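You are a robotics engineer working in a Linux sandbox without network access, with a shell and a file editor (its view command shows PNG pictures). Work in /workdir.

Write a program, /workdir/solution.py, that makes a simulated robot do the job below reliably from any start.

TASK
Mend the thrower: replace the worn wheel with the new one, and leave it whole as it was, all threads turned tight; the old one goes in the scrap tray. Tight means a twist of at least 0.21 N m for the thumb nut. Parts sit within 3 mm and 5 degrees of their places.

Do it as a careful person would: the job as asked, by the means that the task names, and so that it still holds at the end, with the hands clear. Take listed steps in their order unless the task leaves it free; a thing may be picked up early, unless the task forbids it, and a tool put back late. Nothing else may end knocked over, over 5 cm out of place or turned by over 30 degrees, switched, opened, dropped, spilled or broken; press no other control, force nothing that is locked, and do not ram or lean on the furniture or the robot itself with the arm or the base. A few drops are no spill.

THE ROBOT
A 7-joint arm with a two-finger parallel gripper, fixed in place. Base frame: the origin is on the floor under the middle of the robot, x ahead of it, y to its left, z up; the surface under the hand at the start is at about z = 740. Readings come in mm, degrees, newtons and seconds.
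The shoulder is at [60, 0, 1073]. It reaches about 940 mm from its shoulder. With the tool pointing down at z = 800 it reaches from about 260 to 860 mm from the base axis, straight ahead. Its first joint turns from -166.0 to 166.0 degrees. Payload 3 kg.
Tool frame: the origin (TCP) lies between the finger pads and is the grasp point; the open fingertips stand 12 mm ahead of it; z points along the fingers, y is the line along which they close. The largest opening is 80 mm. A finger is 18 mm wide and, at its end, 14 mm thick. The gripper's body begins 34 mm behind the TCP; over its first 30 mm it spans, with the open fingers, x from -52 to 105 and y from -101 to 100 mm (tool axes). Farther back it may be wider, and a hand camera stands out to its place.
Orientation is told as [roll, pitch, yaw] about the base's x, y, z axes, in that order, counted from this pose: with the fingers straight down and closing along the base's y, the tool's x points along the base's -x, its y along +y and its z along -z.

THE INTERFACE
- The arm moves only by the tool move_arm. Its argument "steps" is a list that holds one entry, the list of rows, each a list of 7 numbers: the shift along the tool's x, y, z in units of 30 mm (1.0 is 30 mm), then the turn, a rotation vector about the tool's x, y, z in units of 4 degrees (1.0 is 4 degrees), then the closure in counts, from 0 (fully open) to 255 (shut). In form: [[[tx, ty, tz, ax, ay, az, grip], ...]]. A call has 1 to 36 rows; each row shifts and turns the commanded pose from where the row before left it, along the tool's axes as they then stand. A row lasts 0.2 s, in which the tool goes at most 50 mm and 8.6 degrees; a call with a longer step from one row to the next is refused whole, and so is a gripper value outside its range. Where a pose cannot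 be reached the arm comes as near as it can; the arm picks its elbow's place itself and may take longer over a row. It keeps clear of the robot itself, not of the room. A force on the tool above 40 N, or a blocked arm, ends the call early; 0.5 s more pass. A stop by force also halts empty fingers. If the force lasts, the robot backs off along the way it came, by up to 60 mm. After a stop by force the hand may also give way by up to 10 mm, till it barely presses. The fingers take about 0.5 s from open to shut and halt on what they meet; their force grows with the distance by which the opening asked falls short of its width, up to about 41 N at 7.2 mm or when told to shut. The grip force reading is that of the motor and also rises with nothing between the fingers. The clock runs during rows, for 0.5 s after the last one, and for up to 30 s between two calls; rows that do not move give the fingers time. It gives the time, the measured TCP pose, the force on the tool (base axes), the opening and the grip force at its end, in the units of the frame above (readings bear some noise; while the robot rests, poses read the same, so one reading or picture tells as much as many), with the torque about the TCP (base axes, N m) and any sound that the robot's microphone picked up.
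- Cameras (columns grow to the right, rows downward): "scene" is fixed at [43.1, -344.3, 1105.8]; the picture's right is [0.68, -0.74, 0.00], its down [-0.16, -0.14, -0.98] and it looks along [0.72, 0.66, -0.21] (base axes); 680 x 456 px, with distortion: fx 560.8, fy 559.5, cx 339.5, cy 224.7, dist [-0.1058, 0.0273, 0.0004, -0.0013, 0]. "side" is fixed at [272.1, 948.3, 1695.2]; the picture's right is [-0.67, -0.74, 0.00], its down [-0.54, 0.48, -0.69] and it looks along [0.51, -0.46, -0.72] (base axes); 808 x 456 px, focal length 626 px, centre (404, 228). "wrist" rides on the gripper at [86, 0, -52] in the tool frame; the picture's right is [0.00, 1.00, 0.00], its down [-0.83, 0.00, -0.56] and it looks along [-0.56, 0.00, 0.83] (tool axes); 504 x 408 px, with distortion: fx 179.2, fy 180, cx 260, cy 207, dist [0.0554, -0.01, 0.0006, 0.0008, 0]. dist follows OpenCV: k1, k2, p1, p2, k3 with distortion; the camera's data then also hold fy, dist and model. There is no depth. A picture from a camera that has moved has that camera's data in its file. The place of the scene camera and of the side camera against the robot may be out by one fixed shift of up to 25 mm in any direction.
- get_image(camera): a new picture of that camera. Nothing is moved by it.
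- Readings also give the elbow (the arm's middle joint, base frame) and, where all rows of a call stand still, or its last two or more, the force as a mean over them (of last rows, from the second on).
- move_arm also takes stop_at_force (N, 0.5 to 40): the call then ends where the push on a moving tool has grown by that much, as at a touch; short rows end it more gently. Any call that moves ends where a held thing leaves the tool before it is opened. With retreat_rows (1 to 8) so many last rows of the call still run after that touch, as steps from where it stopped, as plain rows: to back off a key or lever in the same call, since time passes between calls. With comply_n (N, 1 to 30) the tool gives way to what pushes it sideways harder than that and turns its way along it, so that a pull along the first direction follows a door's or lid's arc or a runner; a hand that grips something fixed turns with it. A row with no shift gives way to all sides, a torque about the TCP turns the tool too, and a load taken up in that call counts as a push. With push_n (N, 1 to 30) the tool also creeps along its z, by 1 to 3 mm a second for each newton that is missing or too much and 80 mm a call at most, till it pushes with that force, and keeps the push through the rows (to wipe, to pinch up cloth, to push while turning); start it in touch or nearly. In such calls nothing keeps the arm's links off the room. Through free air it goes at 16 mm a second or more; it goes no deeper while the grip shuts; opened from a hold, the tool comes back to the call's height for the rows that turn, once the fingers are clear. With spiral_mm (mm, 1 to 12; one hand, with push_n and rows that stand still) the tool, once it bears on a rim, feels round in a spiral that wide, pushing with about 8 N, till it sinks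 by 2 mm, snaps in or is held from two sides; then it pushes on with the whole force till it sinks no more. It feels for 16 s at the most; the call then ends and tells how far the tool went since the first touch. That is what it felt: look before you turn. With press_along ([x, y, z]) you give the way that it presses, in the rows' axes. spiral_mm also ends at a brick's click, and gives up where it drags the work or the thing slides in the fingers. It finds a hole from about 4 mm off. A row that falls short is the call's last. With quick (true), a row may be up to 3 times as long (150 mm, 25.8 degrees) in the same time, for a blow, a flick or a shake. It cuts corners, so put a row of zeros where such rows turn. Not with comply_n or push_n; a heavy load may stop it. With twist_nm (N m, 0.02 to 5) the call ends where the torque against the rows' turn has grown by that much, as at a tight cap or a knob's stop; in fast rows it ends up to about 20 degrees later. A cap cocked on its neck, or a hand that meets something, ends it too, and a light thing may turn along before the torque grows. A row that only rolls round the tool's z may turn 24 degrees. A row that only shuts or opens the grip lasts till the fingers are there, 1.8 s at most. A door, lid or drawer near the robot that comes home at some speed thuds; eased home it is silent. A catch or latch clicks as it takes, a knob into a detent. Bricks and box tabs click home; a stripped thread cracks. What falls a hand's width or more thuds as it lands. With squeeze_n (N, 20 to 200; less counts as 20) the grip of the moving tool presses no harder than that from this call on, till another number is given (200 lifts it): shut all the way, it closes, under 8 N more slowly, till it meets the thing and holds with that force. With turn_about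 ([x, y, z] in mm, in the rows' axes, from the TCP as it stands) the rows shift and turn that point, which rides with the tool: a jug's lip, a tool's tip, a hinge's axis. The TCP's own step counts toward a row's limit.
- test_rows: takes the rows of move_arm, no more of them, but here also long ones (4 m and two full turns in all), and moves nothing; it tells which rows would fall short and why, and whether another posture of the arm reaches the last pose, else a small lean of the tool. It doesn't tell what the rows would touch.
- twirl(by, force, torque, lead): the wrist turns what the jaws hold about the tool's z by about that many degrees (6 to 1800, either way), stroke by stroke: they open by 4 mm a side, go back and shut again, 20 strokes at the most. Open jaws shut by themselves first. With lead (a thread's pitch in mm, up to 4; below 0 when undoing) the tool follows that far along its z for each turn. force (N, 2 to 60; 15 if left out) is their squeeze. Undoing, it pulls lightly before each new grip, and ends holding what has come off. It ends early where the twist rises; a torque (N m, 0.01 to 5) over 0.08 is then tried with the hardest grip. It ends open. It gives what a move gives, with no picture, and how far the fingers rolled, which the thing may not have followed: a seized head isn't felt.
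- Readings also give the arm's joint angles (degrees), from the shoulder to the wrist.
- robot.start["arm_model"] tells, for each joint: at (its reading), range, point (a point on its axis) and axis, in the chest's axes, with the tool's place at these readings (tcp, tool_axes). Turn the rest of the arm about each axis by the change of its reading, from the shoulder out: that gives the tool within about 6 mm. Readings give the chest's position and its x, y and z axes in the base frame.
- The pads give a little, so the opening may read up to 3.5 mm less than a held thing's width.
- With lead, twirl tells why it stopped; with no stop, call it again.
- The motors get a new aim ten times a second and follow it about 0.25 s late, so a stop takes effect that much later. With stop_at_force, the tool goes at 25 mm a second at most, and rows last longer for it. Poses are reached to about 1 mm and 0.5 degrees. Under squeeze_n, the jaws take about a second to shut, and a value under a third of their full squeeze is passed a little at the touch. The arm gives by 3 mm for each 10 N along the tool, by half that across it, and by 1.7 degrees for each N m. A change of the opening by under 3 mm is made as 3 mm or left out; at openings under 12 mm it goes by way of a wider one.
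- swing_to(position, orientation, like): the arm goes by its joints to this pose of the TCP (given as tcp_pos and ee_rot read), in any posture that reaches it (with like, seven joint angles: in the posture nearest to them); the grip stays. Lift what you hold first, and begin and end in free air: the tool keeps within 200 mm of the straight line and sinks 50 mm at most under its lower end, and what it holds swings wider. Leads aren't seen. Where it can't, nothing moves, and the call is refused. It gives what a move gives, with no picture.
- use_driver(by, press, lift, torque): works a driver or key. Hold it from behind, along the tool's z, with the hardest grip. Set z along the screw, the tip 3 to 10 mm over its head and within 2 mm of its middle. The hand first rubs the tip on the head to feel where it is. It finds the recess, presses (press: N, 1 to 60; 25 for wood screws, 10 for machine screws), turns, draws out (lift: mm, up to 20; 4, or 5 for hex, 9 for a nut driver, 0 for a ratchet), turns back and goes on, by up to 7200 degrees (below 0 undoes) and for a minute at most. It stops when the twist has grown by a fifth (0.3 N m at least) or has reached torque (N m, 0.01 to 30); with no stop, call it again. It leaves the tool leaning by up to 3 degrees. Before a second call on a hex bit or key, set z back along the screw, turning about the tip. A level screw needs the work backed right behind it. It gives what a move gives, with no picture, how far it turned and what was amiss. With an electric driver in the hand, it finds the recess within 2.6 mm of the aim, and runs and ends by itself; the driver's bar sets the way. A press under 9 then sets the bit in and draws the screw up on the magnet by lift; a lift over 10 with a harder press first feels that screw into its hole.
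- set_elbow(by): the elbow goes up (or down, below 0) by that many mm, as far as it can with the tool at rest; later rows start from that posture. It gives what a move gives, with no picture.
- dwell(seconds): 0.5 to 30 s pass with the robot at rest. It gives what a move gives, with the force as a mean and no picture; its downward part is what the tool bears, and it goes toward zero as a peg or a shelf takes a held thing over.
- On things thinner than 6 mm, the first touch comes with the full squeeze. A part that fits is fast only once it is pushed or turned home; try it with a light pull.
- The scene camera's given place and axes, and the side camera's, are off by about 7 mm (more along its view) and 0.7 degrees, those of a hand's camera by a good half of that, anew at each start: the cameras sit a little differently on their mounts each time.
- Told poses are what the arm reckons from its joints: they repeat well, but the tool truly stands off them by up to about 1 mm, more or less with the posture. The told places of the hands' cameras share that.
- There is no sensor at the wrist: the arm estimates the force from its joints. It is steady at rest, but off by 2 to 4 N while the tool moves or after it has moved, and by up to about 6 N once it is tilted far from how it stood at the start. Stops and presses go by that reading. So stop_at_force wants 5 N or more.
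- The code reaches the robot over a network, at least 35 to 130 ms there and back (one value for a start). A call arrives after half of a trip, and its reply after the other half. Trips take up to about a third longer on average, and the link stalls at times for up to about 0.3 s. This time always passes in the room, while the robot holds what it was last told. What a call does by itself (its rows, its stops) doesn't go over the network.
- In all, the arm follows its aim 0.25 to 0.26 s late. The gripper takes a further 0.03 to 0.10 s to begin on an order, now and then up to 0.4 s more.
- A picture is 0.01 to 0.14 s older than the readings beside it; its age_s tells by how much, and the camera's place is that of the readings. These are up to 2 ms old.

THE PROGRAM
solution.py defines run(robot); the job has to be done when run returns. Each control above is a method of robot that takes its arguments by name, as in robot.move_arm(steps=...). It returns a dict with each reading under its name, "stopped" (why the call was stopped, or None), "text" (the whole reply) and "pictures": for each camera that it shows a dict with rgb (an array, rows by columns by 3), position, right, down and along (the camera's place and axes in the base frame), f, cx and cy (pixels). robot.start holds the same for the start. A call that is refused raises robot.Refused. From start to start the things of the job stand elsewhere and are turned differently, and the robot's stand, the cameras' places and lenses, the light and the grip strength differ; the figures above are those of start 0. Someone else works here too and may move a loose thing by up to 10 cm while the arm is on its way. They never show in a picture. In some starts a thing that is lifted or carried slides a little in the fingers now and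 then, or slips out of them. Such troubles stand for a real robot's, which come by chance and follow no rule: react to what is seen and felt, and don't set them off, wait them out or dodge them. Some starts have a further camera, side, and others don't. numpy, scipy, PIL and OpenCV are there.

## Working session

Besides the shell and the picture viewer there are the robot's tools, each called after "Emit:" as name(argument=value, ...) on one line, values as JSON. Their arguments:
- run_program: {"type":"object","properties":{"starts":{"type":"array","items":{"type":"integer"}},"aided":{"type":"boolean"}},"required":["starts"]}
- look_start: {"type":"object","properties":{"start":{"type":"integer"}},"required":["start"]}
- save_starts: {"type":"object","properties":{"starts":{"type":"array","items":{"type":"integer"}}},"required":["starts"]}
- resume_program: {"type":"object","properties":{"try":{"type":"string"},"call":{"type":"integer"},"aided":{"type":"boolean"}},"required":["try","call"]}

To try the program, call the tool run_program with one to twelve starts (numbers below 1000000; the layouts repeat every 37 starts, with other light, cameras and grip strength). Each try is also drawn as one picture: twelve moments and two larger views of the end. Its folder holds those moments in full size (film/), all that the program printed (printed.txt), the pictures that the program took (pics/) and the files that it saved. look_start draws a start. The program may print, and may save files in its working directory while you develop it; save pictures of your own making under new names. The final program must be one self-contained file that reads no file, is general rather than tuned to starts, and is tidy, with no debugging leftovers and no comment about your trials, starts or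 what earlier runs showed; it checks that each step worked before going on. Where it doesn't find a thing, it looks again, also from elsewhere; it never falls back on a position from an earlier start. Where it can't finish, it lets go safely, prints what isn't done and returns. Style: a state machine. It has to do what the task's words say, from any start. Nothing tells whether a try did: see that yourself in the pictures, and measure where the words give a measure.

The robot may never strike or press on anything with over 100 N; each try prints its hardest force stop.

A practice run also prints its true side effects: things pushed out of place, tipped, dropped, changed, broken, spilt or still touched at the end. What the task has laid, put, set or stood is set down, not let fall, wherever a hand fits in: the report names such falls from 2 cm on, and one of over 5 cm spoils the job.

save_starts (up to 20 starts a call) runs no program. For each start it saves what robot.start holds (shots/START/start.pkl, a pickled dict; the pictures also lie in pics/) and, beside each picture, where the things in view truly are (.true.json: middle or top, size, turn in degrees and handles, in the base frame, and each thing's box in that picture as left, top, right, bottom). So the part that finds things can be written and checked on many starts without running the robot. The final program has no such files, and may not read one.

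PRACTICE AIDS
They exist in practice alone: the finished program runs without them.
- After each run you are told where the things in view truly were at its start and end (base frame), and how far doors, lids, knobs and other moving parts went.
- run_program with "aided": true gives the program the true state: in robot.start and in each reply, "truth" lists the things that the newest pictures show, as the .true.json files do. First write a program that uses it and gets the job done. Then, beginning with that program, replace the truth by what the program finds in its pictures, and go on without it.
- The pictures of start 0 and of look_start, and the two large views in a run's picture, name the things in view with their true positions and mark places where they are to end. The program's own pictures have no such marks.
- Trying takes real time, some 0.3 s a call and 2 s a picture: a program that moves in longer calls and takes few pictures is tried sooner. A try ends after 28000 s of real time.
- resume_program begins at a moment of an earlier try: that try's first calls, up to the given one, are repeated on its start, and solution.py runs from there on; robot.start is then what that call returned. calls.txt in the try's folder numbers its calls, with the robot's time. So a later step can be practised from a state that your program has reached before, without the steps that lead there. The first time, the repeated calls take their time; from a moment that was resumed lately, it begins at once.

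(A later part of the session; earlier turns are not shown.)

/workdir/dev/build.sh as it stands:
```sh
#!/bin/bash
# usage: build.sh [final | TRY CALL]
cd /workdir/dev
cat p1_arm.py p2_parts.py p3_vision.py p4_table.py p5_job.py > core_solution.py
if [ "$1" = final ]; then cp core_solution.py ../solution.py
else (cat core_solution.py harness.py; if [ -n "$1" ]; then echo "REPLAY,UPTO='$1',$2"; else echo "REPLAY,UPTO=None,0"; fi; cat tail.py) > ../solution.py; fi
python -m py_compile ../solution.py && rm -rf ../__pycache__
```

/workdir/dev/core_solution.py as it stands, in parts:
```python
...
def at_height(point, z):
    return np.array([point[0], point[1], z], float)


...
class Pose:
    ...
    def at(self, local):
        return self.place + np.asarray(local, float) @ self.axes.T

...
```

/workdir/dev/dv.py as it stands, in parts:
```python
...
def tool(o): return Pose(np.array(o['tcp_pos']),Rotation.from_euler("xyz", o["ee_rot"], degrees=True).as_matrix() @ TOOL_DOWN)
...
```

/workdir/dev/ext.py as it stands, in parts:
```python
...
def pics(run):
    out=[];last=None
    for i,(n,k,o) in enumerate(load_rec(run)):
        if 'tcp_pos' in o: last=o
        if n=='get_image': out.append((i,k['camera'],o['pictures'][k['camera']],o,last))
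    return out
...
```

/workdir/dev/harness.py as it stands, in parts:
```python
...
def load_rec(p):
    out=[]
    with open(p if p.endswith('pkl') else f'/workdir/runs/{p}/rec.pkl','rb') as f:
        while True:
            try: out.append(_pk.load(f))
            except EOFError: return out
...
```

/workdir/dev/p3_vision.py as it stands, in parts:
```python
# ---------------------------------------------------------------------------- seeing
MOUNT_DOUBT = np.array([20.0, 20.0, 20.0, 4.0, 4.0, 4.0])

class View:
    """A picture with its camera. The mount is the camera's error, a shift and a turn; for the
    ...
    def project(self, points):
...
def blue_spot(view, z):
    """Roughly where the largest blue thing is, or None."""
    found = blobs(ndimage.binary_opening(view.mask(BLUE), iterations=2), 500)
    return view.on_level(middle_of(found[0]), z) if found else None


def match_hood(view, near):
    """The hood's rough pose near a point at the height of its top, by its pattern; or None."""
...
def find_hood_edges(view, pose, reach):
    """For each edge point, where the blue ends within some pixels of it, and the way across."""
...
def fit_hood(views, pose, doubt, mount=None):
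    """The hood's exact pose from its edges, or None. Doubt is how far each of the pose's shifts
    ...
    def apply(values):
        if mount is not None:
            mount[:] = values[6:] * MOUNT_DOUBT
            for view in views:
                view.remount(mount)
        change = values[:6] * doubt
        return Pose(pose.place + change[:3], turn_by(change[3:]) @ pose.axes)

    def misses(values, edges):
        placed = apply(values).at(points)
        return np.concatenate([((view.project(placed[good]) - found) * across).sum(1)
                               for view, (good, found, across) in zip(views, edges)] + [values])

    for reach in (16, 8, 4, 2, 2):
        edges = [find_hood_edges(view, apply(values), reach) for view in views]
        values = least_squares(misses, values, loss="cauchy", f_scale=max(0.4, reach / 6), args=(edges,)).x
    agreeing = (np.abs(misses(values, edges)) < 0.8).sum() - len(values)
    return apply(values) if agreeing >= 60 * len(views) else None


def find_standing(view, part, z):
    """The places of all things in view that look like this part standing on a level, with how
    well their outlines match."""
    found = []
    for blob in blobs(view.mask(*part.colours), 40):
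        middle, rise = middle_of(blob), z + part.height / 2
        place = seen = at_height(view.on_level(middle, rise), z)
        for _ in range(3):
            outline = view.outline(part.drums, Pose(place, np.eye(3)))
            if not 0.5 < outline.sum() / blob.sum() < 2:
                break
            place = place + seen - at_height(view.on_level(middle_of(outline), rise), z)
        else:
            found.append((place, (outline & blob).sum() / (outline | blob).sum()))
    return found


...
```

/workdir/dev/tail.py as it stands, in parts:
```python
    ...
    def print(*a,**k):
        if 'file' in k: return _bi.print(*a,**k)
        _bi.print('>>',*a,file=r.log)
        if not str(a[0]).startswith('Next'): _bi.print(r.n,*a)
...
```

```bash
cd /workdir; head -20 runs/016_start1/log.txt | cut -c1-220; head -14 runs/016_start27/log.txt | cut -c1-220; sed -n '175,200p' runs/016_start20/log.txt | cut -c1-260
```

```text
>> Next: find the thrower, the new wheel and the scrap tray.
1 survey/find_thrower/look_down_on/travel 3.2 11 p 251.3 595.9 1054.7 r 0.1 0.0 72.1 F 0.1 0.2 0.3 Mz 0.04 op 80.0 0.1  
2 survey/find_thrower/look_down_on/look PIC new wheel [497.0, 658.0, 754.0] y-135 t0; blue hood [265.0, 689.0, 831.0] y-45 t0; thumb nut [254.0, 780.0, 867.0] y-45 t0; thumb nut [356.0, 678.0, 867.0] y-45 t0; thrower scr
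3 survey/travel 6.4 11 p 264.4 644.1 950.4 r 0.2 0.0 -10.4 F 0.4 1.1 -0.5 Mz -0.04 op 80.0 0.0  
4 survey/look PIC 
5 survey/travel 9.9 14 p 246.8 661.3 950.1 r -0.3 0.2 94.8 F 0.7 0.5 0.2 Mz 0.12 op 80.0 0.1  
6 survey/look PIC 
7 survey/travel 13.7 15 p 257.3 636.6 944.5 r 0.0 0.0 -155.2 F 0.6 0.7 0.5 Mz 0.05 op 80.0 0.1  
8 survey/look PIC drive wheel [207.0, 712.0, 809.0] y-45 t0
9 survey/travel 15.8 7 p 267.5 615.1 867.0 r 0.1 0.0 -155.3 F -0.2 0.1 1.7 Mz 0.08 op 0.0 0.6 stopped in row 7: the force on the tool passed its limit at 47 N (the readings are from after the stop) 
>> That did not work: the arm was stopped in row 7: the force on the tool passed its limit at 47 N (the readings are from after the stop).
>> Next: find the thrower, the new wheel and the scrap tray.
10 recover/set_gap 16.8 1 p 267.6 615.1 867.0 r 0.1 0.0 -155.3 F 0.0 0.0 0.5 Mz 0.08 op 14.0 0.1 sque=200  
11 recover/rise/shift 18.6 6 p 267.4 614.5 924.6 r 0.0 0.0 -155.3 F 0.8 0.9 -0.6 Mz 0.05 op 14.0 0.0  
12 survey/find_thrower/look_down_on/travel 22.9 17 p 250.5 596.9 1054.5 r 0.0 0.0 72.1 F 1.4 1.1 -1.4 Mz 0.04 op 14.0 0.1  
13 survey/find_thrower/look_down_on/look PIC 
14 survey/find_thrower/look_down_on/travel 24.2 2 p 234.3 583.1 1054.1 r 0.1 0.0 73.1 F 0.7 0.8 -1.1 Mz 0.08 op 14.0 0.1  
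15 survey/find_thrower/look_down_on/look PIC 
16 survey/find_thrower/look_down_on/travel 25.7 3 p 225.9 625.7 1054.1 r 0.1 0.2 75.3 F 0.5 -0.3 0.0 Mz 0.08 op 14.0 0.1  
17 survey/find_thrower/look_down_on/look PIC 
>> Next: find the thrower, the new wheel and the scrap tray.
1 survey/find_thrower/look_down_on/travel 3.9 14 p 663.4 269.2 1054.2 r -0.1 0.0 24.1 F -1.2 -0.3 -2.6 Mz 0.04 op 80.0 0.1  
2 survey/find_thrower/look_down_on/look PIC drive wheel [700.0, 407.0, 809.0] y-90 t0; brass spacer [700.0, 407.0, 827.0] y-90 t0; new wheel [608.0, 226.0, 754.0] y-91 t0; blue hood [725.0, 350.0, 831.0] y-90 t0; thumb n
3 survey/travel 7.1 11 p 690.1 320.0 950.3 r 0.0 0.1 -55.6 F 1.8 0.5 -1.0 Mz 0.17 op 80.0 0.0  
4 survey/look PIC 
5 survey/travel 10.7 14 p 690.7 345.0 949.7 r 0.2 0.0 49.5 F -0.2 -0.4 0.2 Mz -0.02 op 80.0 0.1  
6 survey/look PIC 
7 survey/travel 14.6 15 p 680.2 320.1 944.8 r -0.2 0.4 159.9 F 1.6 0.6 0.8 Mz 0.07 op 80.0 0.1  
8 survey/look PIC 
9 survey/travel 16.7 9 p 676.3 294.4 867.8 r 0.2 0.0 159.8 F -1.0 -2.2 2.9 Mz 0.15 op 0.0 0.1 stopped in row 7: the force on the tool passed its limit at 53 N (the readings are from after the stop) 
>> That did not work: the arm was stopped in row 7: the force on the tool passed its limit at 53 N (the readings are from after the stop).
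>> Next: find the thrower, the new wheel and the scrap tray.
10 recover/set_gap 18.2 1 p 676.3 294.3 867.9 r 0.1 0.0 159.8 F 0.8 -1.2 -0.2 Mz 0.08 op 14.1 0.0 sque=200  
11 recover/rise/shift 20.0 6 p 677.0 294.4 924.6 r 0.1 0.0 159.8 F -1.4 0.3 -1.2 Mz -0.31 op 14.1 0.1  
165 fit_cap/leave_on_seat/let_go/look PIC shaft cap [600.0, 343.0, 839.0] y-89 t0
>> Next: put the hood back.
166 fit_hood/grip_hood/travel 364.7 15 p 396.0 469.8 915.9 r 0.1 -0.2 90.0 F 0.7 -1.0 -0.7 Mz 0.03 op 40.1 0.0  
167 fit_hood/grip_hood/look PIC 
168 fit_hood/grip_hood/travel 366.3 3 p 396.3 469.6 853.8 r 0.1 -0.1 90.4 F -0.1 1.1 -1.3 Mz -0.04 op 40.1 0.0  
169 fit_hood/grip_hood/lower 368.1 6 p 396.5 469.7 827.1 r 0.1 -0.1 90.5 F 0.1 0.1 0.0 Mz 0.06 op 40.1 0.0 stop=12.0  
170 fit_hood/grip_hood/set_gap 369.1 1 p 396.5 469.5 827.2 r 0.0 -0.1 90.4 F -1.0 0.2 0.5 Mz 0.14 op 15.0 37.9 sque=200  
171 fit_hood/rise/shift 370.3 3 p 395.5 469.1 841.9 r 0.2 -0.1 90.5 F 0.6 1.0 -4.5 Mz -0.1 op 15.0 37.7  
172 fit_hood/travel 371.9 13 p 396.0 468.5 965.2 r 0.1 -0.2 90.5 F -0.3 -1.2 -2.2 Mz 0.0 op 0.0 28.6 stopped in row 5: the held thing left the tool thud
>> That did not work: the arm was stopped in row 5: the held thing left the tool.
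>> Next: put the hood back.
173 recover/set_gap 372.9 1 p 395.9 468.7 965.1 r 0.1 -0.2 90.5 F 0.1 -1.1 -1.8 Mz 0.0 op 14.0 0.1 sque=200  
174 recover/rise/shift 373.9 2 p 395.9 468.7 965.1 r 0.1 -0.2 90.5 F 0.1 -1.1 -1.8 Mz -0.01 op 14.0 0.0  
175 fit_hood/grip_hood/travel 375.5 5 p 395.6 469.2 915.8 r 0.1 -0.2 90.5 F 0.9 -1.3 -0.9 Mz 0.06 op 40.0 0.1  
176 fit_hood/grip_hood/look PIC blue hood [409.0, 472.0, 788.0] y-86 t0
177 fit_hood/grip_hood/travel 377.0 3 p 396.1 470.9 853.5 r 0.2 0.0 94.2 F 0.9 0.1 -1.8 Mz -0.03 op 40.0 0.1  
178 fit_hood/grip_hood/lower 378.8 6 p 396.0 471.6 827.0 r 0.2 -0.1 94.2 F 0.7 -1.6 -0.6 Mz 0.05 op 40.0 0.1 stop=12.0  
179 fit_hood/grip_hood/set_gap 379.8 1 p 395.6 470.9 826.7 r 0.1 -0.1 94.2 F -0.5 -1.1 -1.6 Mz 0.01 op 15.0 37.8 sque=200  
180 fit_hood/rise/shift 381.0 3 p 395.6 471.0 841.6 r -0.1 0.2 94.2 F -0.6 1.1 -4.2 Mz -0.08 op 15.0 38.0  
181 fit_hood/travel 384.4 13 p 611.3 399.4 968.4 r 0.0 -0.1 90.4 F 0.2 -0.7 -3.2 Mz -0.03 op 15.0 38.2  
182 fit_hood/steer_hood/held_hood/look PIC blue hood [625.0, 400.0, 930.0] y-90 t0
183 fit_hood/steer_hood 385.6 2 p 611.4 398.6 968.9 r 0.0 -0.1 90.0 F 0.5 -0.5 -4.2 Mz -0.03 op 15.0 37.6  
184 fit_hood/steer_hood/lower 389.4 16 p 610.8 397.8 892.3 r 0.0 -0.1 89.9 F -0.1 -0.3 -3.4 Mz 0.06 op 15.0 38.2 stop=12.0  
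185 fit_hood/steer_hood/held_hood/look PIC blue hood [625.0, 399.0, 854.0] y-90 t0
186 fit_hood/steer_hood 390.6 2 p 611.1 399.2 892.1 r 0.1 -0.1 89.9 F -0.8 -0.6 -4.3 Mz 0.0 op 15.0 37.3  
187 fit_hood/steer_hood/lower 391.6 2 p 611.1 398.8 886.0 r 0.1 -0.1 89.9 F 0.3 1.1 -2.3 Mz 0.06 op 15.0 38.0 stop=12.0  
```

```bash
cd /workdir/dev; cat dv.py ext.py; python ext.py 016_start1 2 1.3 2 4 6 8
```

```text
import sys,time,glob,json
exec(open('/workdir/dev/core_solution.py').read())
from ext import *
np.set_printoptions(suppress=True,linewidth=200,precision=2)
def tool(o): return Pose(np.array(o['tcp_pos']),Rotation.from_euler("xyz", o["ee_rot"], degrees=True).as_matrix() @ TOOL_DOWN)
PAL=np.array([(60,90,140),(220,220,220),(255,100,0),(0,0,255),(0,140,255),(0,255,255),(0,128,0),(100,255,150),(30,30,30)],np.uint8)
def mapim(T,hood,marks=(),spot=None):
    h=T.heights(hood); im=cv2.applyColorMap(np.clip(h*1.8,0,255).astype(np.uint8),cv2.COLORMAP_JET); im[~T.top]=60
    if spot is not None: im[outside_hood(spot,T.cells)==0]=(255,255,255)
    for m in marks: im[T.within(m,10)]=(255,0,255)
    return im[::-1,::-1].copy()
import sys,pickle,cv2,numpy as np
exec(open('/workdir/dev/harness.py').read())
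def pics(run):
    out=[];last=None
    for i,(n,k,o) in enumerate(load_rec(run)):
        if 'tcp_pos' in o: last=o
        if n=='get_image': out.append((i,k['camera'],o['pictures'][k['camera']],o,last))
    return out
def sheet(ims,out='/tmp/a.png',cols=3,scale=1.3):
    ims=[(t,cv2.resize(im,None,fx=scale,fy=scale,interpolation=cv2.INTER_CUBIC)) for t,im in ims]
    h=max(i.shape[0] for _,i in ims); w=max(i.shape[1] for _,i in ims)
    M=np.zeros((h*((len(ims)+cols-1)//cols),w*cols,3),np.uint8)
    for i,(t,im) in enumerate(ims):
        if im.ndim==2: im=cv2.cvtColor(im,cv2.COLOR_GRAY2BGR)
        im=np.ascontiguousarray(im); cv2.putText(im,str(t),(5,18),0,0.6,(0,255,255),2)
        M[i//cols*h:i//cols*h+im.shape[0],i%cols*w:i%cols*w+im.shape[1]]=im
    cv2.imwrite(out,M)
if __name__=='__main__':
    P=pics(sys.argv[1]); sel=[int(x) for x in sys.argv[4:]]
    sheet([(i,p['rgb'][:,:,::-1].copy()) for i,c,p,o,l in P if not sel or i in sel],cols=int(sys.argv[2]),scale=float(sys.argv[3]))
    print([(i,c) for i,c,*_ in P])
[(2, 'wrist'), (4, 'wrist'), (6, 'wrist'), (8, 'wrist'), (13, 'wrist'), (15, 'wrist'), (17, 'wrist'), (19, 'wrist'), (21, 'wrist'), (23, 'wrist'), (25, 'wrist'), (27, 'wrist'), (29, 'wrist'), (31, 'wrist'), (33, 'wrist'), (35, 'wrist'), (37, 'wrist'), (41, 'wrist'), (43, 'wrist'), (45, 'wrist'), (47, 'wrist'), (49, 'wrist'), (51, 'wrist'), (53, 'wrist'), (55, 'wrist'), (57, 'wrist'), (61, 'wrist'), (63, 'wrist'), (65, 'wrist'), (67, 'wrist'), (69, 'wrist'), (71, 'wrist'), (73, 'wrist'), (75, 'wrist'), (77, 'wrist')]
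```

View /tmp/a.png

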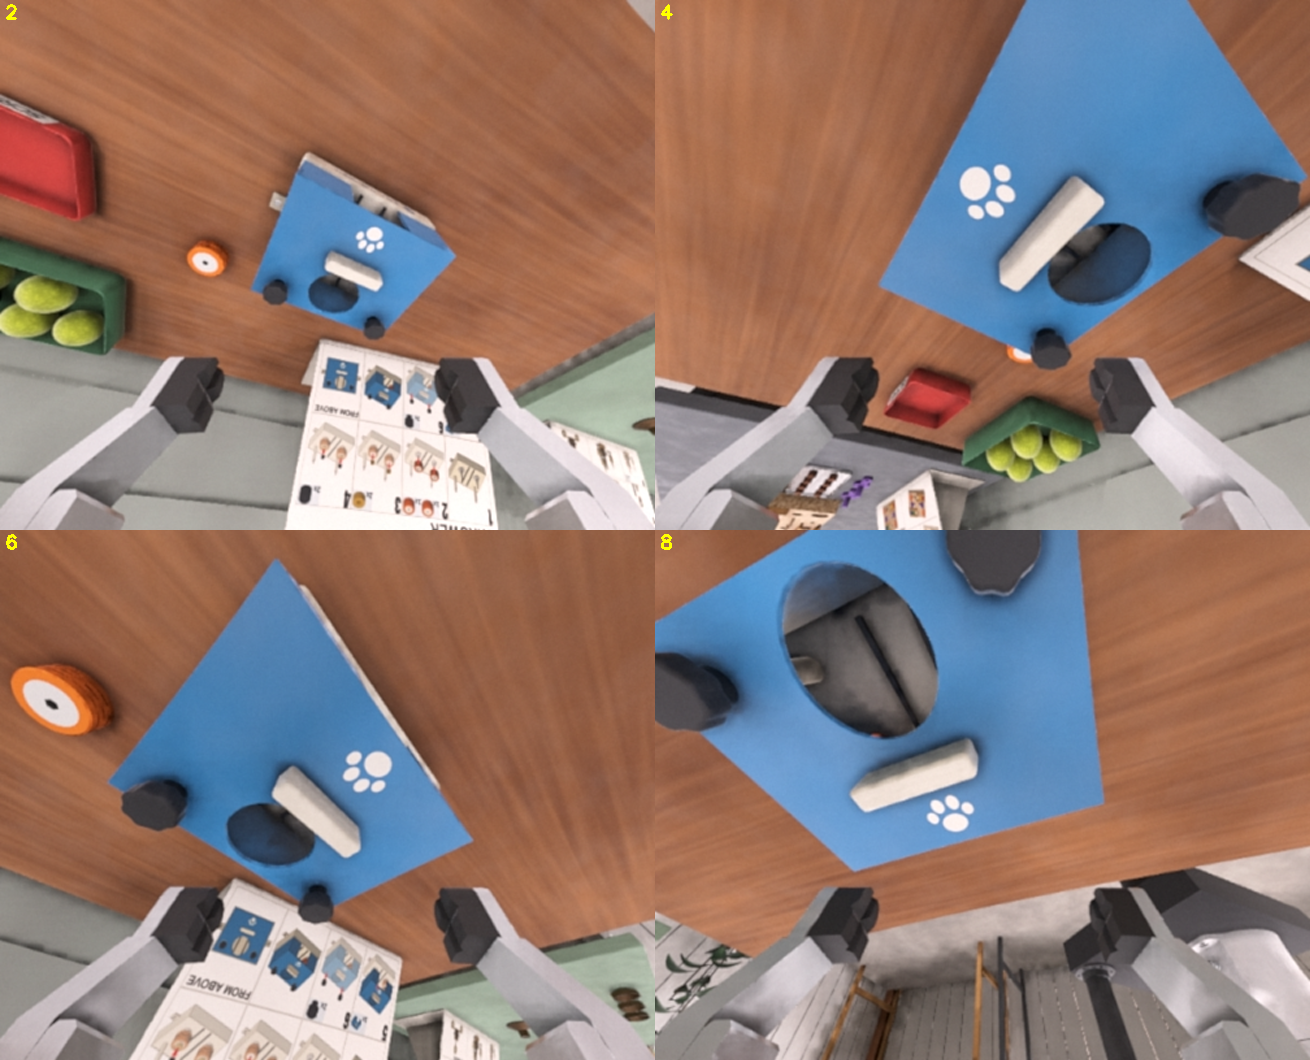

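```bash
cd /workdir/dev; python - <<'EOF'
s=open('p3_vision.py').read()
a=s.index("    def misses(values, edges):")
b=s.index("def find_standing")
new='''    def misses(values, edges):
        placed = apply(values).at(points)
        return np.concatenate([((view.project(placed[good]) - found) * across).sum(1)
                               for view, (good, found, across) in zip(views, edges)])

    def costs(values, edges, scale):
        return np.r_[scale * np.arcsinh(misses(values, edges) / scale) ** 1, values]

    for reach in (16, 8, 4, 2, 2):
        edges = [find_hood_edges(view, apply(values), reach) for view in views]
        values = least_squares(costs, values, args=(edges, max(0.4, reach / 6))).x
    return apply(values) if (np.abs(misses(values, edges)) < 0.8).sum() >= 60 * len(views) else None


'''
new=new.replace("        return np.r_[scale * np.arcsinh(misses(values, edges) / scale) ** 1, values]",
"        miss = misses(values, edges) / scale\n        return np.r_[scale * np.sign(miss) * np.sqrt(np.log1p(miss ** 2)), values]")
s=s[:a]+new+s[b:]
s=s.replace("MOUNT_DOUBT = np.array([20.0, 20.0, 20.0, 4.0, 4.0, 4.0])","MOUNT_DOUBT = np.array([8.0, 8.0, 8.0, 2.0, 2.0, 2.0])")
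open('p3_vision.py','w').write(s)
EOF
./build.sh; cat > t5.py <<'EOF'
from dv import *
for run in sys.argv[1:]:
    R=load_rec(run); P=pics(run)[:4]
    views=[View(p,np.zeros(6),tool(l),l['opening']) for i,c,p,o,l in P]
    tr=[t for t in P[0][3]['truth'] if t['name']=='blue hood'][0]
    t=time.time()
    g=blue_spot(views[0],845); r=match_hood(views[0],at_height(g,855)); r=fit_hood(views[:1],r,(20,20,0,0,0,10))
    m=np.zeros(6); r2=fit_hood(views,r,(20,20,10,0,0,10),m)
    m2=m.copy(); r3=fit_hood(views,Pose(at_height(r2.place,855.3),r2.axes),(20,20,0,0,0,10),m2)
    print(run,tr['centre'],tr['yaw'],r.place,r2.place,round(r2.yaw,2),m,'|',r3.place,round(r3.yaw,2),m2,round(time.time()-t,1))
EOF
python t5.py 015_start2 016_start0 016_start1 016_start3 016_start19 016_start20 016_start27
```

```text
015_start2 [625.0, 400.0, 831.0] -90.0 [627.91 401.37 855.  ] [625.47 399.46 853.02] 0.12 [-1.73 -0.78 -0.23  0.52  0.27  0.15] | [625.46 399.46 855.3 ] 0.11 [-1.72  0.51 -2.12  0.52  0.27  0.15] 0.5
016_start0 [725.0, 400.0, 831.0] -90.0 [722.93 398.23 855.  ] [725.63 399.38 853.39] -0.25 [ 0.93  2.42  2.13  0.12 -0.23 -0.03] | [725.63 399.38 855.3 ] -0.25 [ 0.92  3.49  0.55  0.12 -0.22 -0.04] 0.5
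016_start1 [265.0, 689.0, 831.0] -45.0 [272.13 685.62 855.  ] [264.18 689.36 857.98] 44.85 [ 3.29  0.86 10.3  -0.44  0.2  -0.18] | [264.2  689.35 855.3 ] 44.84 [ 3.31 -0.64 12.51 -0.44  0.2  -0.17] 0.6
016_start3 [625.0, 500.0, 831.0] -90.0 [627.47 502.23 855.  ] [624.84 500.12 854.04] -0.07 [ 1.73 -5.17 -1.91 -0.42 -0.34 -0.07] | [624.84 500.12 855.3 ] -0.06 [ 1.72 -4.46 -2.96 -0.42 -0.33 -0.07] 0.5
016_start19 [625.0, 350.0, 831.0] -90.0 [628.62 352.18 855.  ] [624.55 350.53 853.63] 0.18 [ 0.4  -5.28 -1.88 -0.21  0.02  0.09] | [624.54 350.54 855.3 ] 0.2 [ 0.37 -4.36 -3.27 -0.21  0.03  0.08] 0.5
016_start20 [625.0, 400.0, 831.0] -90.0 [628.93 397.78 855.  ] [625.22 399.67 860.66] 0.17 [-1.11  0.68  3.85 -0.1   0.16 -0.21] | [625.21 399.68 855.3 ] 0.18 [-1.13 -2.32  8.28 -0.1   0.17 -0.23] 0.5
016_start27 [725.0, 350.0, 831.0] -90.0 [725.31 344.31 855.  ] [725.68 349.5  849.94] 0.23 [ 1.4   0.22  3.18  0.1   0.39 -0.31] | [725.69 349.49 855.3 ] 0.21 [ 1.43  3.22 -1.25  0.1   0.38 -0.29] 0.6
```

```bash
cd /workdir; sed -n '/fit the new wheel/,+22p' runs/016_start19/log.txt | cut -c1-230 | head -40; echo; sed -n '/Next: fit the new wheel/,+42p' runs/016_start3/log.txt | cut -c1-200
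```

```text
>> Next: fit the new wheel.
128 fit_wheel/fetch/travel 303.5 29 p 868.1 264.8 827.0 r 0.1 25.0 177.9 F 2.0 -0.3 1.2 Mz 0.14 op 73.5 0.1  
129 fit_wheel/fetch/look PIC 
130 fit_wheel/fetch/take/shift 304.9 3 p 867.5 264.1 790.1 r 0.1 25.0 177.9 F 2.0 -0.3 2.4 Mz 0.32 op 73.5 0.1  
131 fit_wheel/fetch/take/lower 306.7 6 p 870.0 266.2 782.8 r -0.5 25.6 177.6 F 2.0 -0.8 1.1 Mz 0.2 op 73.5 0.1 stop=12.0 stopped in row 6: the arm was blocked (forearm on something outside) 
>> Another look is needed: the arm was stopped in row 6: the arm was blocked (forearm on something outside).
132 fit_wheel/fetch/set_gap 307.5 1 p 870.4 266.1 783.1 r -0.5 25.7 177.6 F 2.5 -1.2 0.8 Mz 0.18 op 73.5 0.1 sque=200  
133 fit_wheel/fetch/rise/shift 308.8 4 p 870.3 265.0 806.5 r -0.4 25.6 177.6 F 1.6 -0.4 2.6 Mz 0.08 op 73.5 0.1  
134 fit_wheel/fetch/travel 311.7 11 p 868.3 264.2 825.5 r 0.0 24.8 177.8 F 1.5 -2.0 1.1 Mz 0.18 op 73.5 0.0  
135 fit_wheel/fetch/look PIC 
136 fit_wheel/fetch/take/shift 313.0 3 p 867.4 263.9 789.4 r 0.0 24.8 177.8 F 0.6 -1.3 0.8 Mz 0.16 op 73.5 0.0  
137 fit_wheel/fetch/take/lower 314.7 6 p 871.0 266.4 782.2 r -0.6 25.6 177.5 F 1.3 -0.7 0.5 Mz 0.07 op 73.5 0.1 stop=12.0 stopped in row 6: the arm was blocked (forearm on something outside) 
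>> Another look is needed: the arm was stopped in row 6: the arm was blocked (forearm on something outside).
138 fit_wheel/fetch/set_gap 315.5 1 p 871.4 266.2 782.5 r -0.6 25.7 177.5 F 1.8 -0.8 0.2 Mz 0.07 op 73.5 0.0 sque=200  
139 fit_wheel/fetch/rise/shift 316.9 4 p 871.0 265.9 805.6 r -0.5 25.5 177.5 F 1.9 -0.2 1.1 Mz 0.05 op 73.5 0.2  
140 fit_wheel/fetch/travel 319.7 11 p 868.2 263.3 825.9 r -0.1 24.8 178.2 F 1.7 -1.4 1.3 Mz 0.2 op 73.5 0.0  
141 fit_wheel/fetch/look PIC 
142 fit_wheel/fetch/take/shift 321.1 3 p 868.3 264.3 790.0 r -0.1 24.8 178.2 F 1.0 -1.1 1.1 Mz 0.16 op 73.5 0.1  
143 fit_wheel/fetch/take/lower 322.8 6 p 871.1 266.2 782.0 r -0.7 25.5 177.8 F 1.1 -1.0 1.2 Mz 0.13 op 73.5 0.0 stop=12.0 stopped in row 6: the arm was blocked (forearm on something outside) 
>> Another look is needed: the arm was stopped in row 6: the arm was blocked (forearm on something outside).
144 fit_wheel/fetch/set_gap 323.6 1 p 871.2 266.2 782.1 r -0.7 25.6 177.8 F 1.1 -1.2 1.2 Mz 0.12 op 73.5 0.0 sque=200  
145 fit_wheel/fetch/rise/shift 324.9 4 p 871.0 265.3 805.5 r -0.6 25.5 177.9 F 0.9 0.0 0.6 Mz -0.03 op 73.5 0.1  
146 fit_wheel/fetch/travel 327.8 11 p 867.9 263.7 826.0 r 0.2 25.0 178.3 F 0.5 -0.7 0.9 Mz 0.16 op 73.5 0.0  
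>> Next: fit the new wheel.
188 recover/set_gap 381.4 1 p 869.2 265.4 805.7 r -0.4 25.5 178.0 F 0.9 -0.8 0.6 Mz -0.04 op 79.5 0.0 sque=200  
189 recover/rise/shift 384.2 11 p 869.4 265.3 924.2 r -0.4 25.5 178.0 F 2.1 0.4 -1.0 Mz -0.01 op 79.5 0.0  
190 fit_wheel/fetch/travel 386.2 7 p 867.0 263.8 826.2 r -0.2 25.1 178.1 F 0.9 -1.3 0.8 Mz 0.27 op 73.5 0.0  
191 fit_wheel/fetch/look PIC 
192 fit_wheel/fetch/take/shift 387.6 3 p 867.4 263.3 789.9 r -0.2 25.1 178.1 F 2.3 0.2 1.9 Mz 0.12 op 73.5 0.0  
193 fit_wheel/fetch/take/lower 389.2 6 p 869.9 265.6 781.6 r -0.5 25.5 177.9 F 1.3 0.5 0.0 Mz 0.09 op 73.5 0.1 stop=12.0 stopped in row 5: the arm was blocked (forearm on something outside) 
>> Another look is needed: the arm was stopped in row 5: the arm was blocked (forearm on something outside).
194 fit_wheel/fetch/set_gap 390.0 1 p 870.0 265.7 781.7 r -0.5 25.5 177.9 F 1.4 0.4 0.0 Mz 0.1 op 73.5 0.1 sque=200  
195 fit_wheel/fetch/rise/shift 391.4 4 p 869.6 265.4 805.2 r -0.5 25.4 177.9 F 1.2 -0.8 -0.8 Mz 0.0 op 73.5 0.1  
196 fit_wheel/fetch/travel 394.2 11 p 868.0 263.7 826.8 r -0.2 25.0 178.1 F 1.4 -1.4 0.8 Mz 0.2 op 73.5 0.1  
197 fit_wheel/fetch/look PIC 
198 fit_wheel/fetch/take/shift 395.6 3 p 867.4 263.8 790.0 r -0.2 25.0 178.1 F 1.9 -1.5 2.3 Mz 0.17 op 73.5 0.0  
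199 fit_wheel/fetch/take/lower 397.2 6 p 870.2 266.5 782.5 r -0.7 25.8 177.8 F 1.3 -0.8 0.4 Mz 0.1 op 73.5 0.1 stop=12.0 stopped in row 6: the arm was blocked (forearm on something outside) 
>> Another look is needed: the arm was stopped in row 6: the arm was blocked (forearm on something outside).
200 fit_wheel/fetch/set_gap 398.0 1 p 870.6 266.5 782.7 r -0.8 25.9 177.8 F 1.4 -0.8 0.3 Mz 0.09 op 73.5 0.1 sque=200  
201 fit_wheel/fetch/rise/shift 399.4 4 p 870.1 265.5 805.8 r -0.7 25.7 177.8 F 2.9 -0.8 -0.8 Mz 0.05 op 73.5 0.1  

>> Next: fit the new wheel.
145 fit_wheel/fetch/travel 405.7 21 p 773.7 349.3 828.3 r 0.0 15.3 146.0 F 1.4 0.0 0.6 Mz -0.14 op 74.0 0.0  
146 fit_wheel/fetch/look PIC tennis ball [1025.0, 65.0, 776.0] y-90 t0; tennis ball [1010.0, -15.0, 776.0] y-90 t0
147 fit_wheel/fetch/take/shift 407.1 3 p 776.2 351.1 791.3 r 0.0 15.3 146.0 F 0.5 -1.2 1.9 Mz -0.11 op 74.0 0.0  
148 fit_wheel/fetch/take/lower 408.9 6 p 776.7 351.1 763.4 r 0.0 15.3 146.0 F 0.8 -1.1 2.8 Mz 0.12 op 74.0 0.1 stop=12.0  
149 fit_wheel/fetch/take/set_gap 410.4 1 p 776.4 351.1 763.3 r 0.1 15.3 146.0 F 1.1 -0.8 2.3 Mz -0.05 op 55.9 41.5 sque=200  
150 fit_wheel/fetch/rise/shift 411.6 3 p 775.8 351.0 777.8 r 0.1 15.3 146.0 F 1.9 -0.6 -0.9 Mz -0.04 op 55.9 41.3  
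151 fit_wheel/fetch/park/travel 415.2 15 p 775.8 249.5 855.8 r 0.0 15.2 179.2 F 1.8 -0.7 0.5 Mz 0.06 op 55.9 42.3  
152 fit_wheel/fetch/park/look PIC new wheel [776.0, 249.0, 847.0] y23 t0
153 fit_wheel/fetch/park/set_down/shift 417.0 5 p 775.7 250.5 776.4 r 0.0 15.2 179.2 F 1.2 0.0 -1.4 Mz -0.03 op 55.8 41.5  
154 fit_wheel/fetch/park/set_down/lower 419.0 9 p 776.2 250.1 763.3 r 0.0 15.1 179.2 F 1.1 -0.6 -0.5 Mz 0.16 op 55.9 41.6 stop=7.0 stopped in row 8: the force on the tool passed its limit at 40 N (the
155 fit_wheel/fetch/park/let_go/set_gap 420.0 1 p 776.3 250.2 763.3 r 0.0 15.2 179.2 F 1.2 -0.7 0.3 Mz 0.17 op 73.9 0.0 sque=200  
156 fit_wheel/fetch/park/let_go/rise/shift 421.4 4 p 776.8 249.5 788.1 r 0.0 15.2 179.2 F 0.7 -0.4 0.0 Mz -0.1 op 73.9 0.0  
157 fit_wheel/fetch/park/let_go/rise/shift 422.6 3 p 776.4 250.0 828.1 r 0.0 15.2 179.2 F 1.3 -0.1 0.3 Mz -0.03 op 73.9 0.1  
158 fit_wheel/fetch/park/let_go/look PIC new wheel [776.0, 250.0, 754.0] y23 t0
159 fit_wheel/fetch/travel 426.1 13 p 775.3 250.5 827.1 r 0.1 0.0 -170.9 F 0.4 -0.7 1.1 Mz 0.11 op 73.9 0.1  
160 fit_wheel/fetch/look PIC 
161 fit_wheel/fetch/take/shift 427.4 3 p 775.0 250.2 790.9 r 0.1 0.0 -170.9 F 2.1 0.5 0.6 Mz 0.05 op 73.9 0.0  
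162 fit_wheel/fetch/take/lower 429.2 6 p 775.4 250.1 762.7 r 0.1 0.0 -170.9 F 0.9 0.0 0.4 Mz 0.08 op 73.9 0.1 stop=12.0  
163 fit_wheel/fetch/take/set_gap 430.7 1 p 775.3 250.1 762.5 r 0.2 0.0 -170.9 F 0.9 -0.3 0.4 Mz 0.07 op 55.4 42.1 sque=200  
164 fit_wheel/fetch/rise/shift 431.9 3 p 774.9 250.2 777.6 r 0.1 -0.1 -170.9 F 0.3 0.5 -2.5 Mz -0.05 op 55.4 41.8  
165 fit_wheel/bring_over_seat/travel 439.1 33 p 599.8 443.0 871.5 r 0.1 -0.2 0.2 F 1.2 -0.7 -0.6 Mz -0.05 op 55.4 42.2  
166 fit_wheel/bring_over_seat/look PIC new wheel [599.0, 443.0, 863.0] y-166 t0
167 fit_wheel/travel 440.5 3 p 599.3 443.1 871.6 r 0.0 -0.2 14.0 F 0.4 -0.5 -1.5 Mz 0.0 op 55.4 41.9  
168 fit_wheel/slip_on/lower 445.7 24 p 600.6 443.1 821.4 r 0.0 -0.1 14.0 F 2.1 0.5 -1.6 Mz 0.07 op 55.4 42.5 stop=7.0 stopped in row 23: TOUCH 
169 fit_wheel/slip_on/feel_for_hole 453.4 3 p 600.3 443.4 817.5 r 0.3 0.0 15.2 F 2.9 -0.2 -1.1 Mz 0.08 op 55.4 41.6 push=8 spir=4 stopped in row 3: it sank and bears again, or is held from two sides 
170 fit_wheel/leave_on_seat/let_go/set_gap 454.4 1 p 600.3 443.4 817.4 r 0.3 0.0 15.2 F 1.5 0.0 -0.8 Mz 0.09 op 73.4 0.1 sque=200  
171 fit_wheel/leave_on_seat/let_go/rise/shift 455.8 4 p 600.0 443.3 842.3 r 0.3 0.0 15.2 F 1.1 0.4 -0.8 Mz 0.08 op 73.4 0.1  
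172 fit_wheel/leave_on_seat/let_go/rise/shift 457.0 3 p 600.3 443.7 881.9 r 0.3 0.0 15.2 F 0.4 -0.1 0.4 Mz 0.13 op 73.4 0.1  
173 fit_wheel/leave_on_seat/let_go/look PIC new wheel [600.0, 443.0, 809.0] y-151 t0
>> Next: put the spacer back.
174 fit_spacer/fetch/travel 461.6 19 p 415.2 310.4 818.2 r 0.1 -0.1 91.0 F 1.4 0.3 1.2 Mz -0.01 op 41.4 0.1  
175 fit_spacer/fetch/look PIC 
176 fit_spacer/fetch/take/shift 463.0 3 p 415.3 310.0 782.1 r 0.1 -0.1 91.0 F 0.6 -1.3 0.4 Mz 0.04 op 41.4 0.1  
177 fit_spacer/fetch/take/lower 464.8 6 p 415.5 310.3 753.7 r 0.1 -0.1 91.0 F 0.8 -0.9 1.0 Mz 0.06 op 41.4 0.1 stop=12.0  
178 fit_spacer/fetch/take/set_gap 465.8 1 p 415.5 310.3 753.8 r 0.1 -0.1 91.0 F 0.9 -1.1 0.9 Mz 0.06 op 23.0 42.2 sque=200  
179 fit_spacer/fetch/rise/shift 466.9 3 p 415.5 310.2 768.3 r 0.1 -0.1 91.0 F 1.4 0.0 -0.6 Mz 0.0 op 23.0 42.2  
180 fit_spacer/bring_over_seat/travel 472.0 22 p 599.6 443.6 862.9 r 0.0 0.2 0.1 F 0.5 -0.2 0.1 Mz 0.03 op 23.0 41.9  
181 fit_spacer/bring_over_seat/look PIC brass spacer [599.0, 443.0, 853.0] y-90 t0
182 fit_spacer/slip_on/lower 475.6 13 p 600.4 443.6 837.0 r 0.0 0.3 0.1 F 0.9 0.0 2.1 Mz 0.04 op 23.0 41.7 stop=7.0 stopped in row 13: TOUCH 
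183 fit_spacer/leave_on_seat/let_go/set_gap 476.5 1 p 600.4 443.6 837.0 r 0.0 0.3 0.1 F 1.4 0.2 1.3 Mz 0.05 op 41.0 0.1 sque=200  
184 fit_spacer/leave_on_seat/let_go/rise/shift 477.9 4 p 600.4 443.6 861.7 r 0.0 0.3 0.1 F 0.2 0.8 1.4 Mz 0.07 op 41.0 0.1  
185 fit_spacer/leave_on_seat/let_go/rise/shift 479.1 3 p 600.3 443.4 901.5 r 0.0 0.3 0.1 F 1.2 0.4 0.0 Mz -0.06 op 41.0 0.0  
```

```bash
cd /workdir/dev; cat > elb.py <<'EOF'
from dv import *
R=load_rec(sys.argv[1]); a,b=int(sys.argv[2]),int(sys.argv[3])
for i,(n,k,o) in enumerate(R):
    if a<=i<=b and 'tcp_pos' in o: print(i,o['tcp_pos'],o['ee_rot'],'E',o['elbow'],o['joint angles'])
EOF
python elb.py 016_start19 100 132; ls ../runs/016_start19/film
```

```text
100 [599.4, 293.3, 866.5] [0.1, -0.1, 0.4] E [260.0, 86.9, 1315.9] [20.5, 27.4, 8.3, 113.3, -5.9, 39.6, 32.0]
101 [599.5, 293.2, 864.3] [0.1, -0.1, 0.4] E [260.9, 87.8, 1314.9] [20.5, 27.6, 8.2, 113.3, -6.0, 39.3, 32.1]
102 [599.6, 292.6, 836.3] [0.1, -0.1, 0.4] E [273.1, 93.1, 1302.9] [20.9, 30.7, 7.7, 113.1, -6.6, 36.4, 32.4]
103 [599.6, 292.8, 836.6] [0.1, -0.1, 0.4] E [273.1, 93.1, 1302.9] [20.9, 30.7, 7.7, 113.1, -6.6, 36.4, 32.4]
104 [599.7, 292.8, 847.6] [0.1, -0.1, 0.4] E [267.9, 91.1, 1307.9] [20.7, 29.5, 7.9, 113.2, -6.3, 37.6, 32.3]
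105 [599.5, 292.9, 866.8] [0.1, -0.1, 0.4] E [260.0, 87.0, 1315.9] [20.5, 27.3, 8.2, 113.3, -5.9, 39.7, 32.0]
106 [514.4, 540.8, 830.8] [0.1, 0.3, -39.7] E [252.1, 205.0, 1239.0] [45.2, 44.9, 5.7, 88.2, -5.1, 47.0, 92.4]
108 [514.6, 540.9, 766.9] [0.1, 0.3, -40.2] E [263.9, 220.0, 1203.1] [45.8, 52.0, 4.9, 86.0, -5.3, 42.2, 93.0]
109 [515.4, 541.6, 753.2] [0.1, 0.3, -40.2] E [266.0, 222.8, 1192.9] [45.9, 53.8, 4.7, 84.9, -5.3, 41.4, 92.9]
110 [514.6, 541.0, 753.7] [0.1, 0.3, -40.2] E [266.0, 223.0, 1193.9] [46.0, 53.6, 4.7, 85.2, -5.3, 41.3, 93.0]
111 [514.9, 540.7, 777.8] [0.1, 0.3, -40.2] E [262.0, 217.9, 1210.1] [45.8, 50.7, 4.8, 86.5, -5.1, 42.9, 92.8]
112 [514.5, 540.4, 817.9] [0.1, 0.3, -40.2] E [254.1, 208.9, 1233.0] [45.7, 46.2, 5.1, 88.0, -4.7, 45.9, 92.6]
114 [600.0, 293.3, 847.9] [0.0, -0.2, 0.4] E [266.0, 93.8, 1308.0] [22.0, 29.4, 6.7, 113.2, -5.5, 37.5, 31.8]
115 [599.8, 293.5, 845.8] [0.0, -0.2, 0.4] E [267.0, 94.0, 1306.9] [22.0, 29.6, 6.6, 113.2, -5.6, 37.3, 31.8]
116 [599.8, 293.0, 817.7] [0.0, -0.2, 0.4] E [279.1, 100.1, 1293.9] [22.4, 32.9, 6.2, 112.8, -6.1, 34.4, 32.2]
117 [599.8, 293.1, 817.8] [0.0, -0.2, 0.4] E [279.1, 100.1, 1293.9] [22.4, 32.9, 6.2, 112.8, -6.1, 34.4, 32.2]
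118 [600.0, 293.6, 829.1] [0.0, -0.2, 0.4] E [274.0, 98.2, 1299.0] [22.2, 31.6, 6.4, 112.9, -5.8, 35.6, 32.0]
119 [599.6, 293.7, 876.4] [0.0, -0.2, 0.4] E [254.1, 89.3, 1319.9] [21.8, 26.2, 7.0, 113.2, -4.9, 40.6, 31.4]
120 [714.6, -69.8, 925.8] [-0.3, -0.3, 0.0] E [280.0, -20.1, 1314.0] [-4.4, 27.9, -1.8, 101.8, 0.8, 50.0, -6.5]
122 [714.5, -69.4, 780.0] [-0.3, -0.2, 0.0] E [335.0, -25.2, 1248.0] [-4.7, 43.0, -1.4, 100.7, 1.2, 36.1, -6.7]
123 [714.4, -69.8, 766.7] [-0.1, -0.2, 0.0] E [339.9, -25.9, 1240.1] [-4.9, 44.7, -1.2, 100.1, 1.4, 35.0, -6.9]
124 [714.4, -69.8, 766.6] [-0.1, -0.2, 0.0] E [339.9, -25.9, 1240.1] [-4.9, 44.7, -1.2, 100.1, 1.4, 35.0, -6.9]
125 [714.8, -69.8, 791.6] [-0.1, -0.2, 0.0] E [331.0, -25.1, 1253.9] [-4.9, 41.7, -1.3, 101.1, 1.3, 37.0, -6.9]
126 [739.7, -71.7, 924.4] [0.2, 0.1, -6.0] E [297.9, -19.9, 1295.2] [-4.0, 32.4, -2.4, 94.4, 1.8, 53.4, -1.1]
128 [868.1, 264.8, 827.0] [0.1, 25.0, 177.9] E [374.9, 73.0, 1115.9] [8.2, 68.5, 19.5, 55.1, -40.2, 38.8, -138.5]
130 [867.5, 264.1, 790.1] [0.1, 25.0, 177.9] E [377.0, 77.1, 1090.0] [9.0, 73.1, 18.5, 51.8, -40.5, 37.1, -138.3]
131 [870.0, 266.2, 782.8] [-0.5, 25.6, 177.6] E [377.0, 79.0, 1080.2] [9.5, 74.9, 18.2, 49.8, -40.4, 36.3, -138.2]
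132 [870.4, 266.1, 783.1] [-0.5, 25.7, 177.6] E [377.0, 78.8, 1078.0] [9.5, 75.1, 18.2, 49.4, -40.3, 36.4, -138.4]
00_0s.png
01_25s.png
02_58s.png
03_89s.png
04_119s.png
05_148s.png
06_211s.png
07_264s.png
08_329s.png
09_410s.png
10_510s.png
11_629s.png
```

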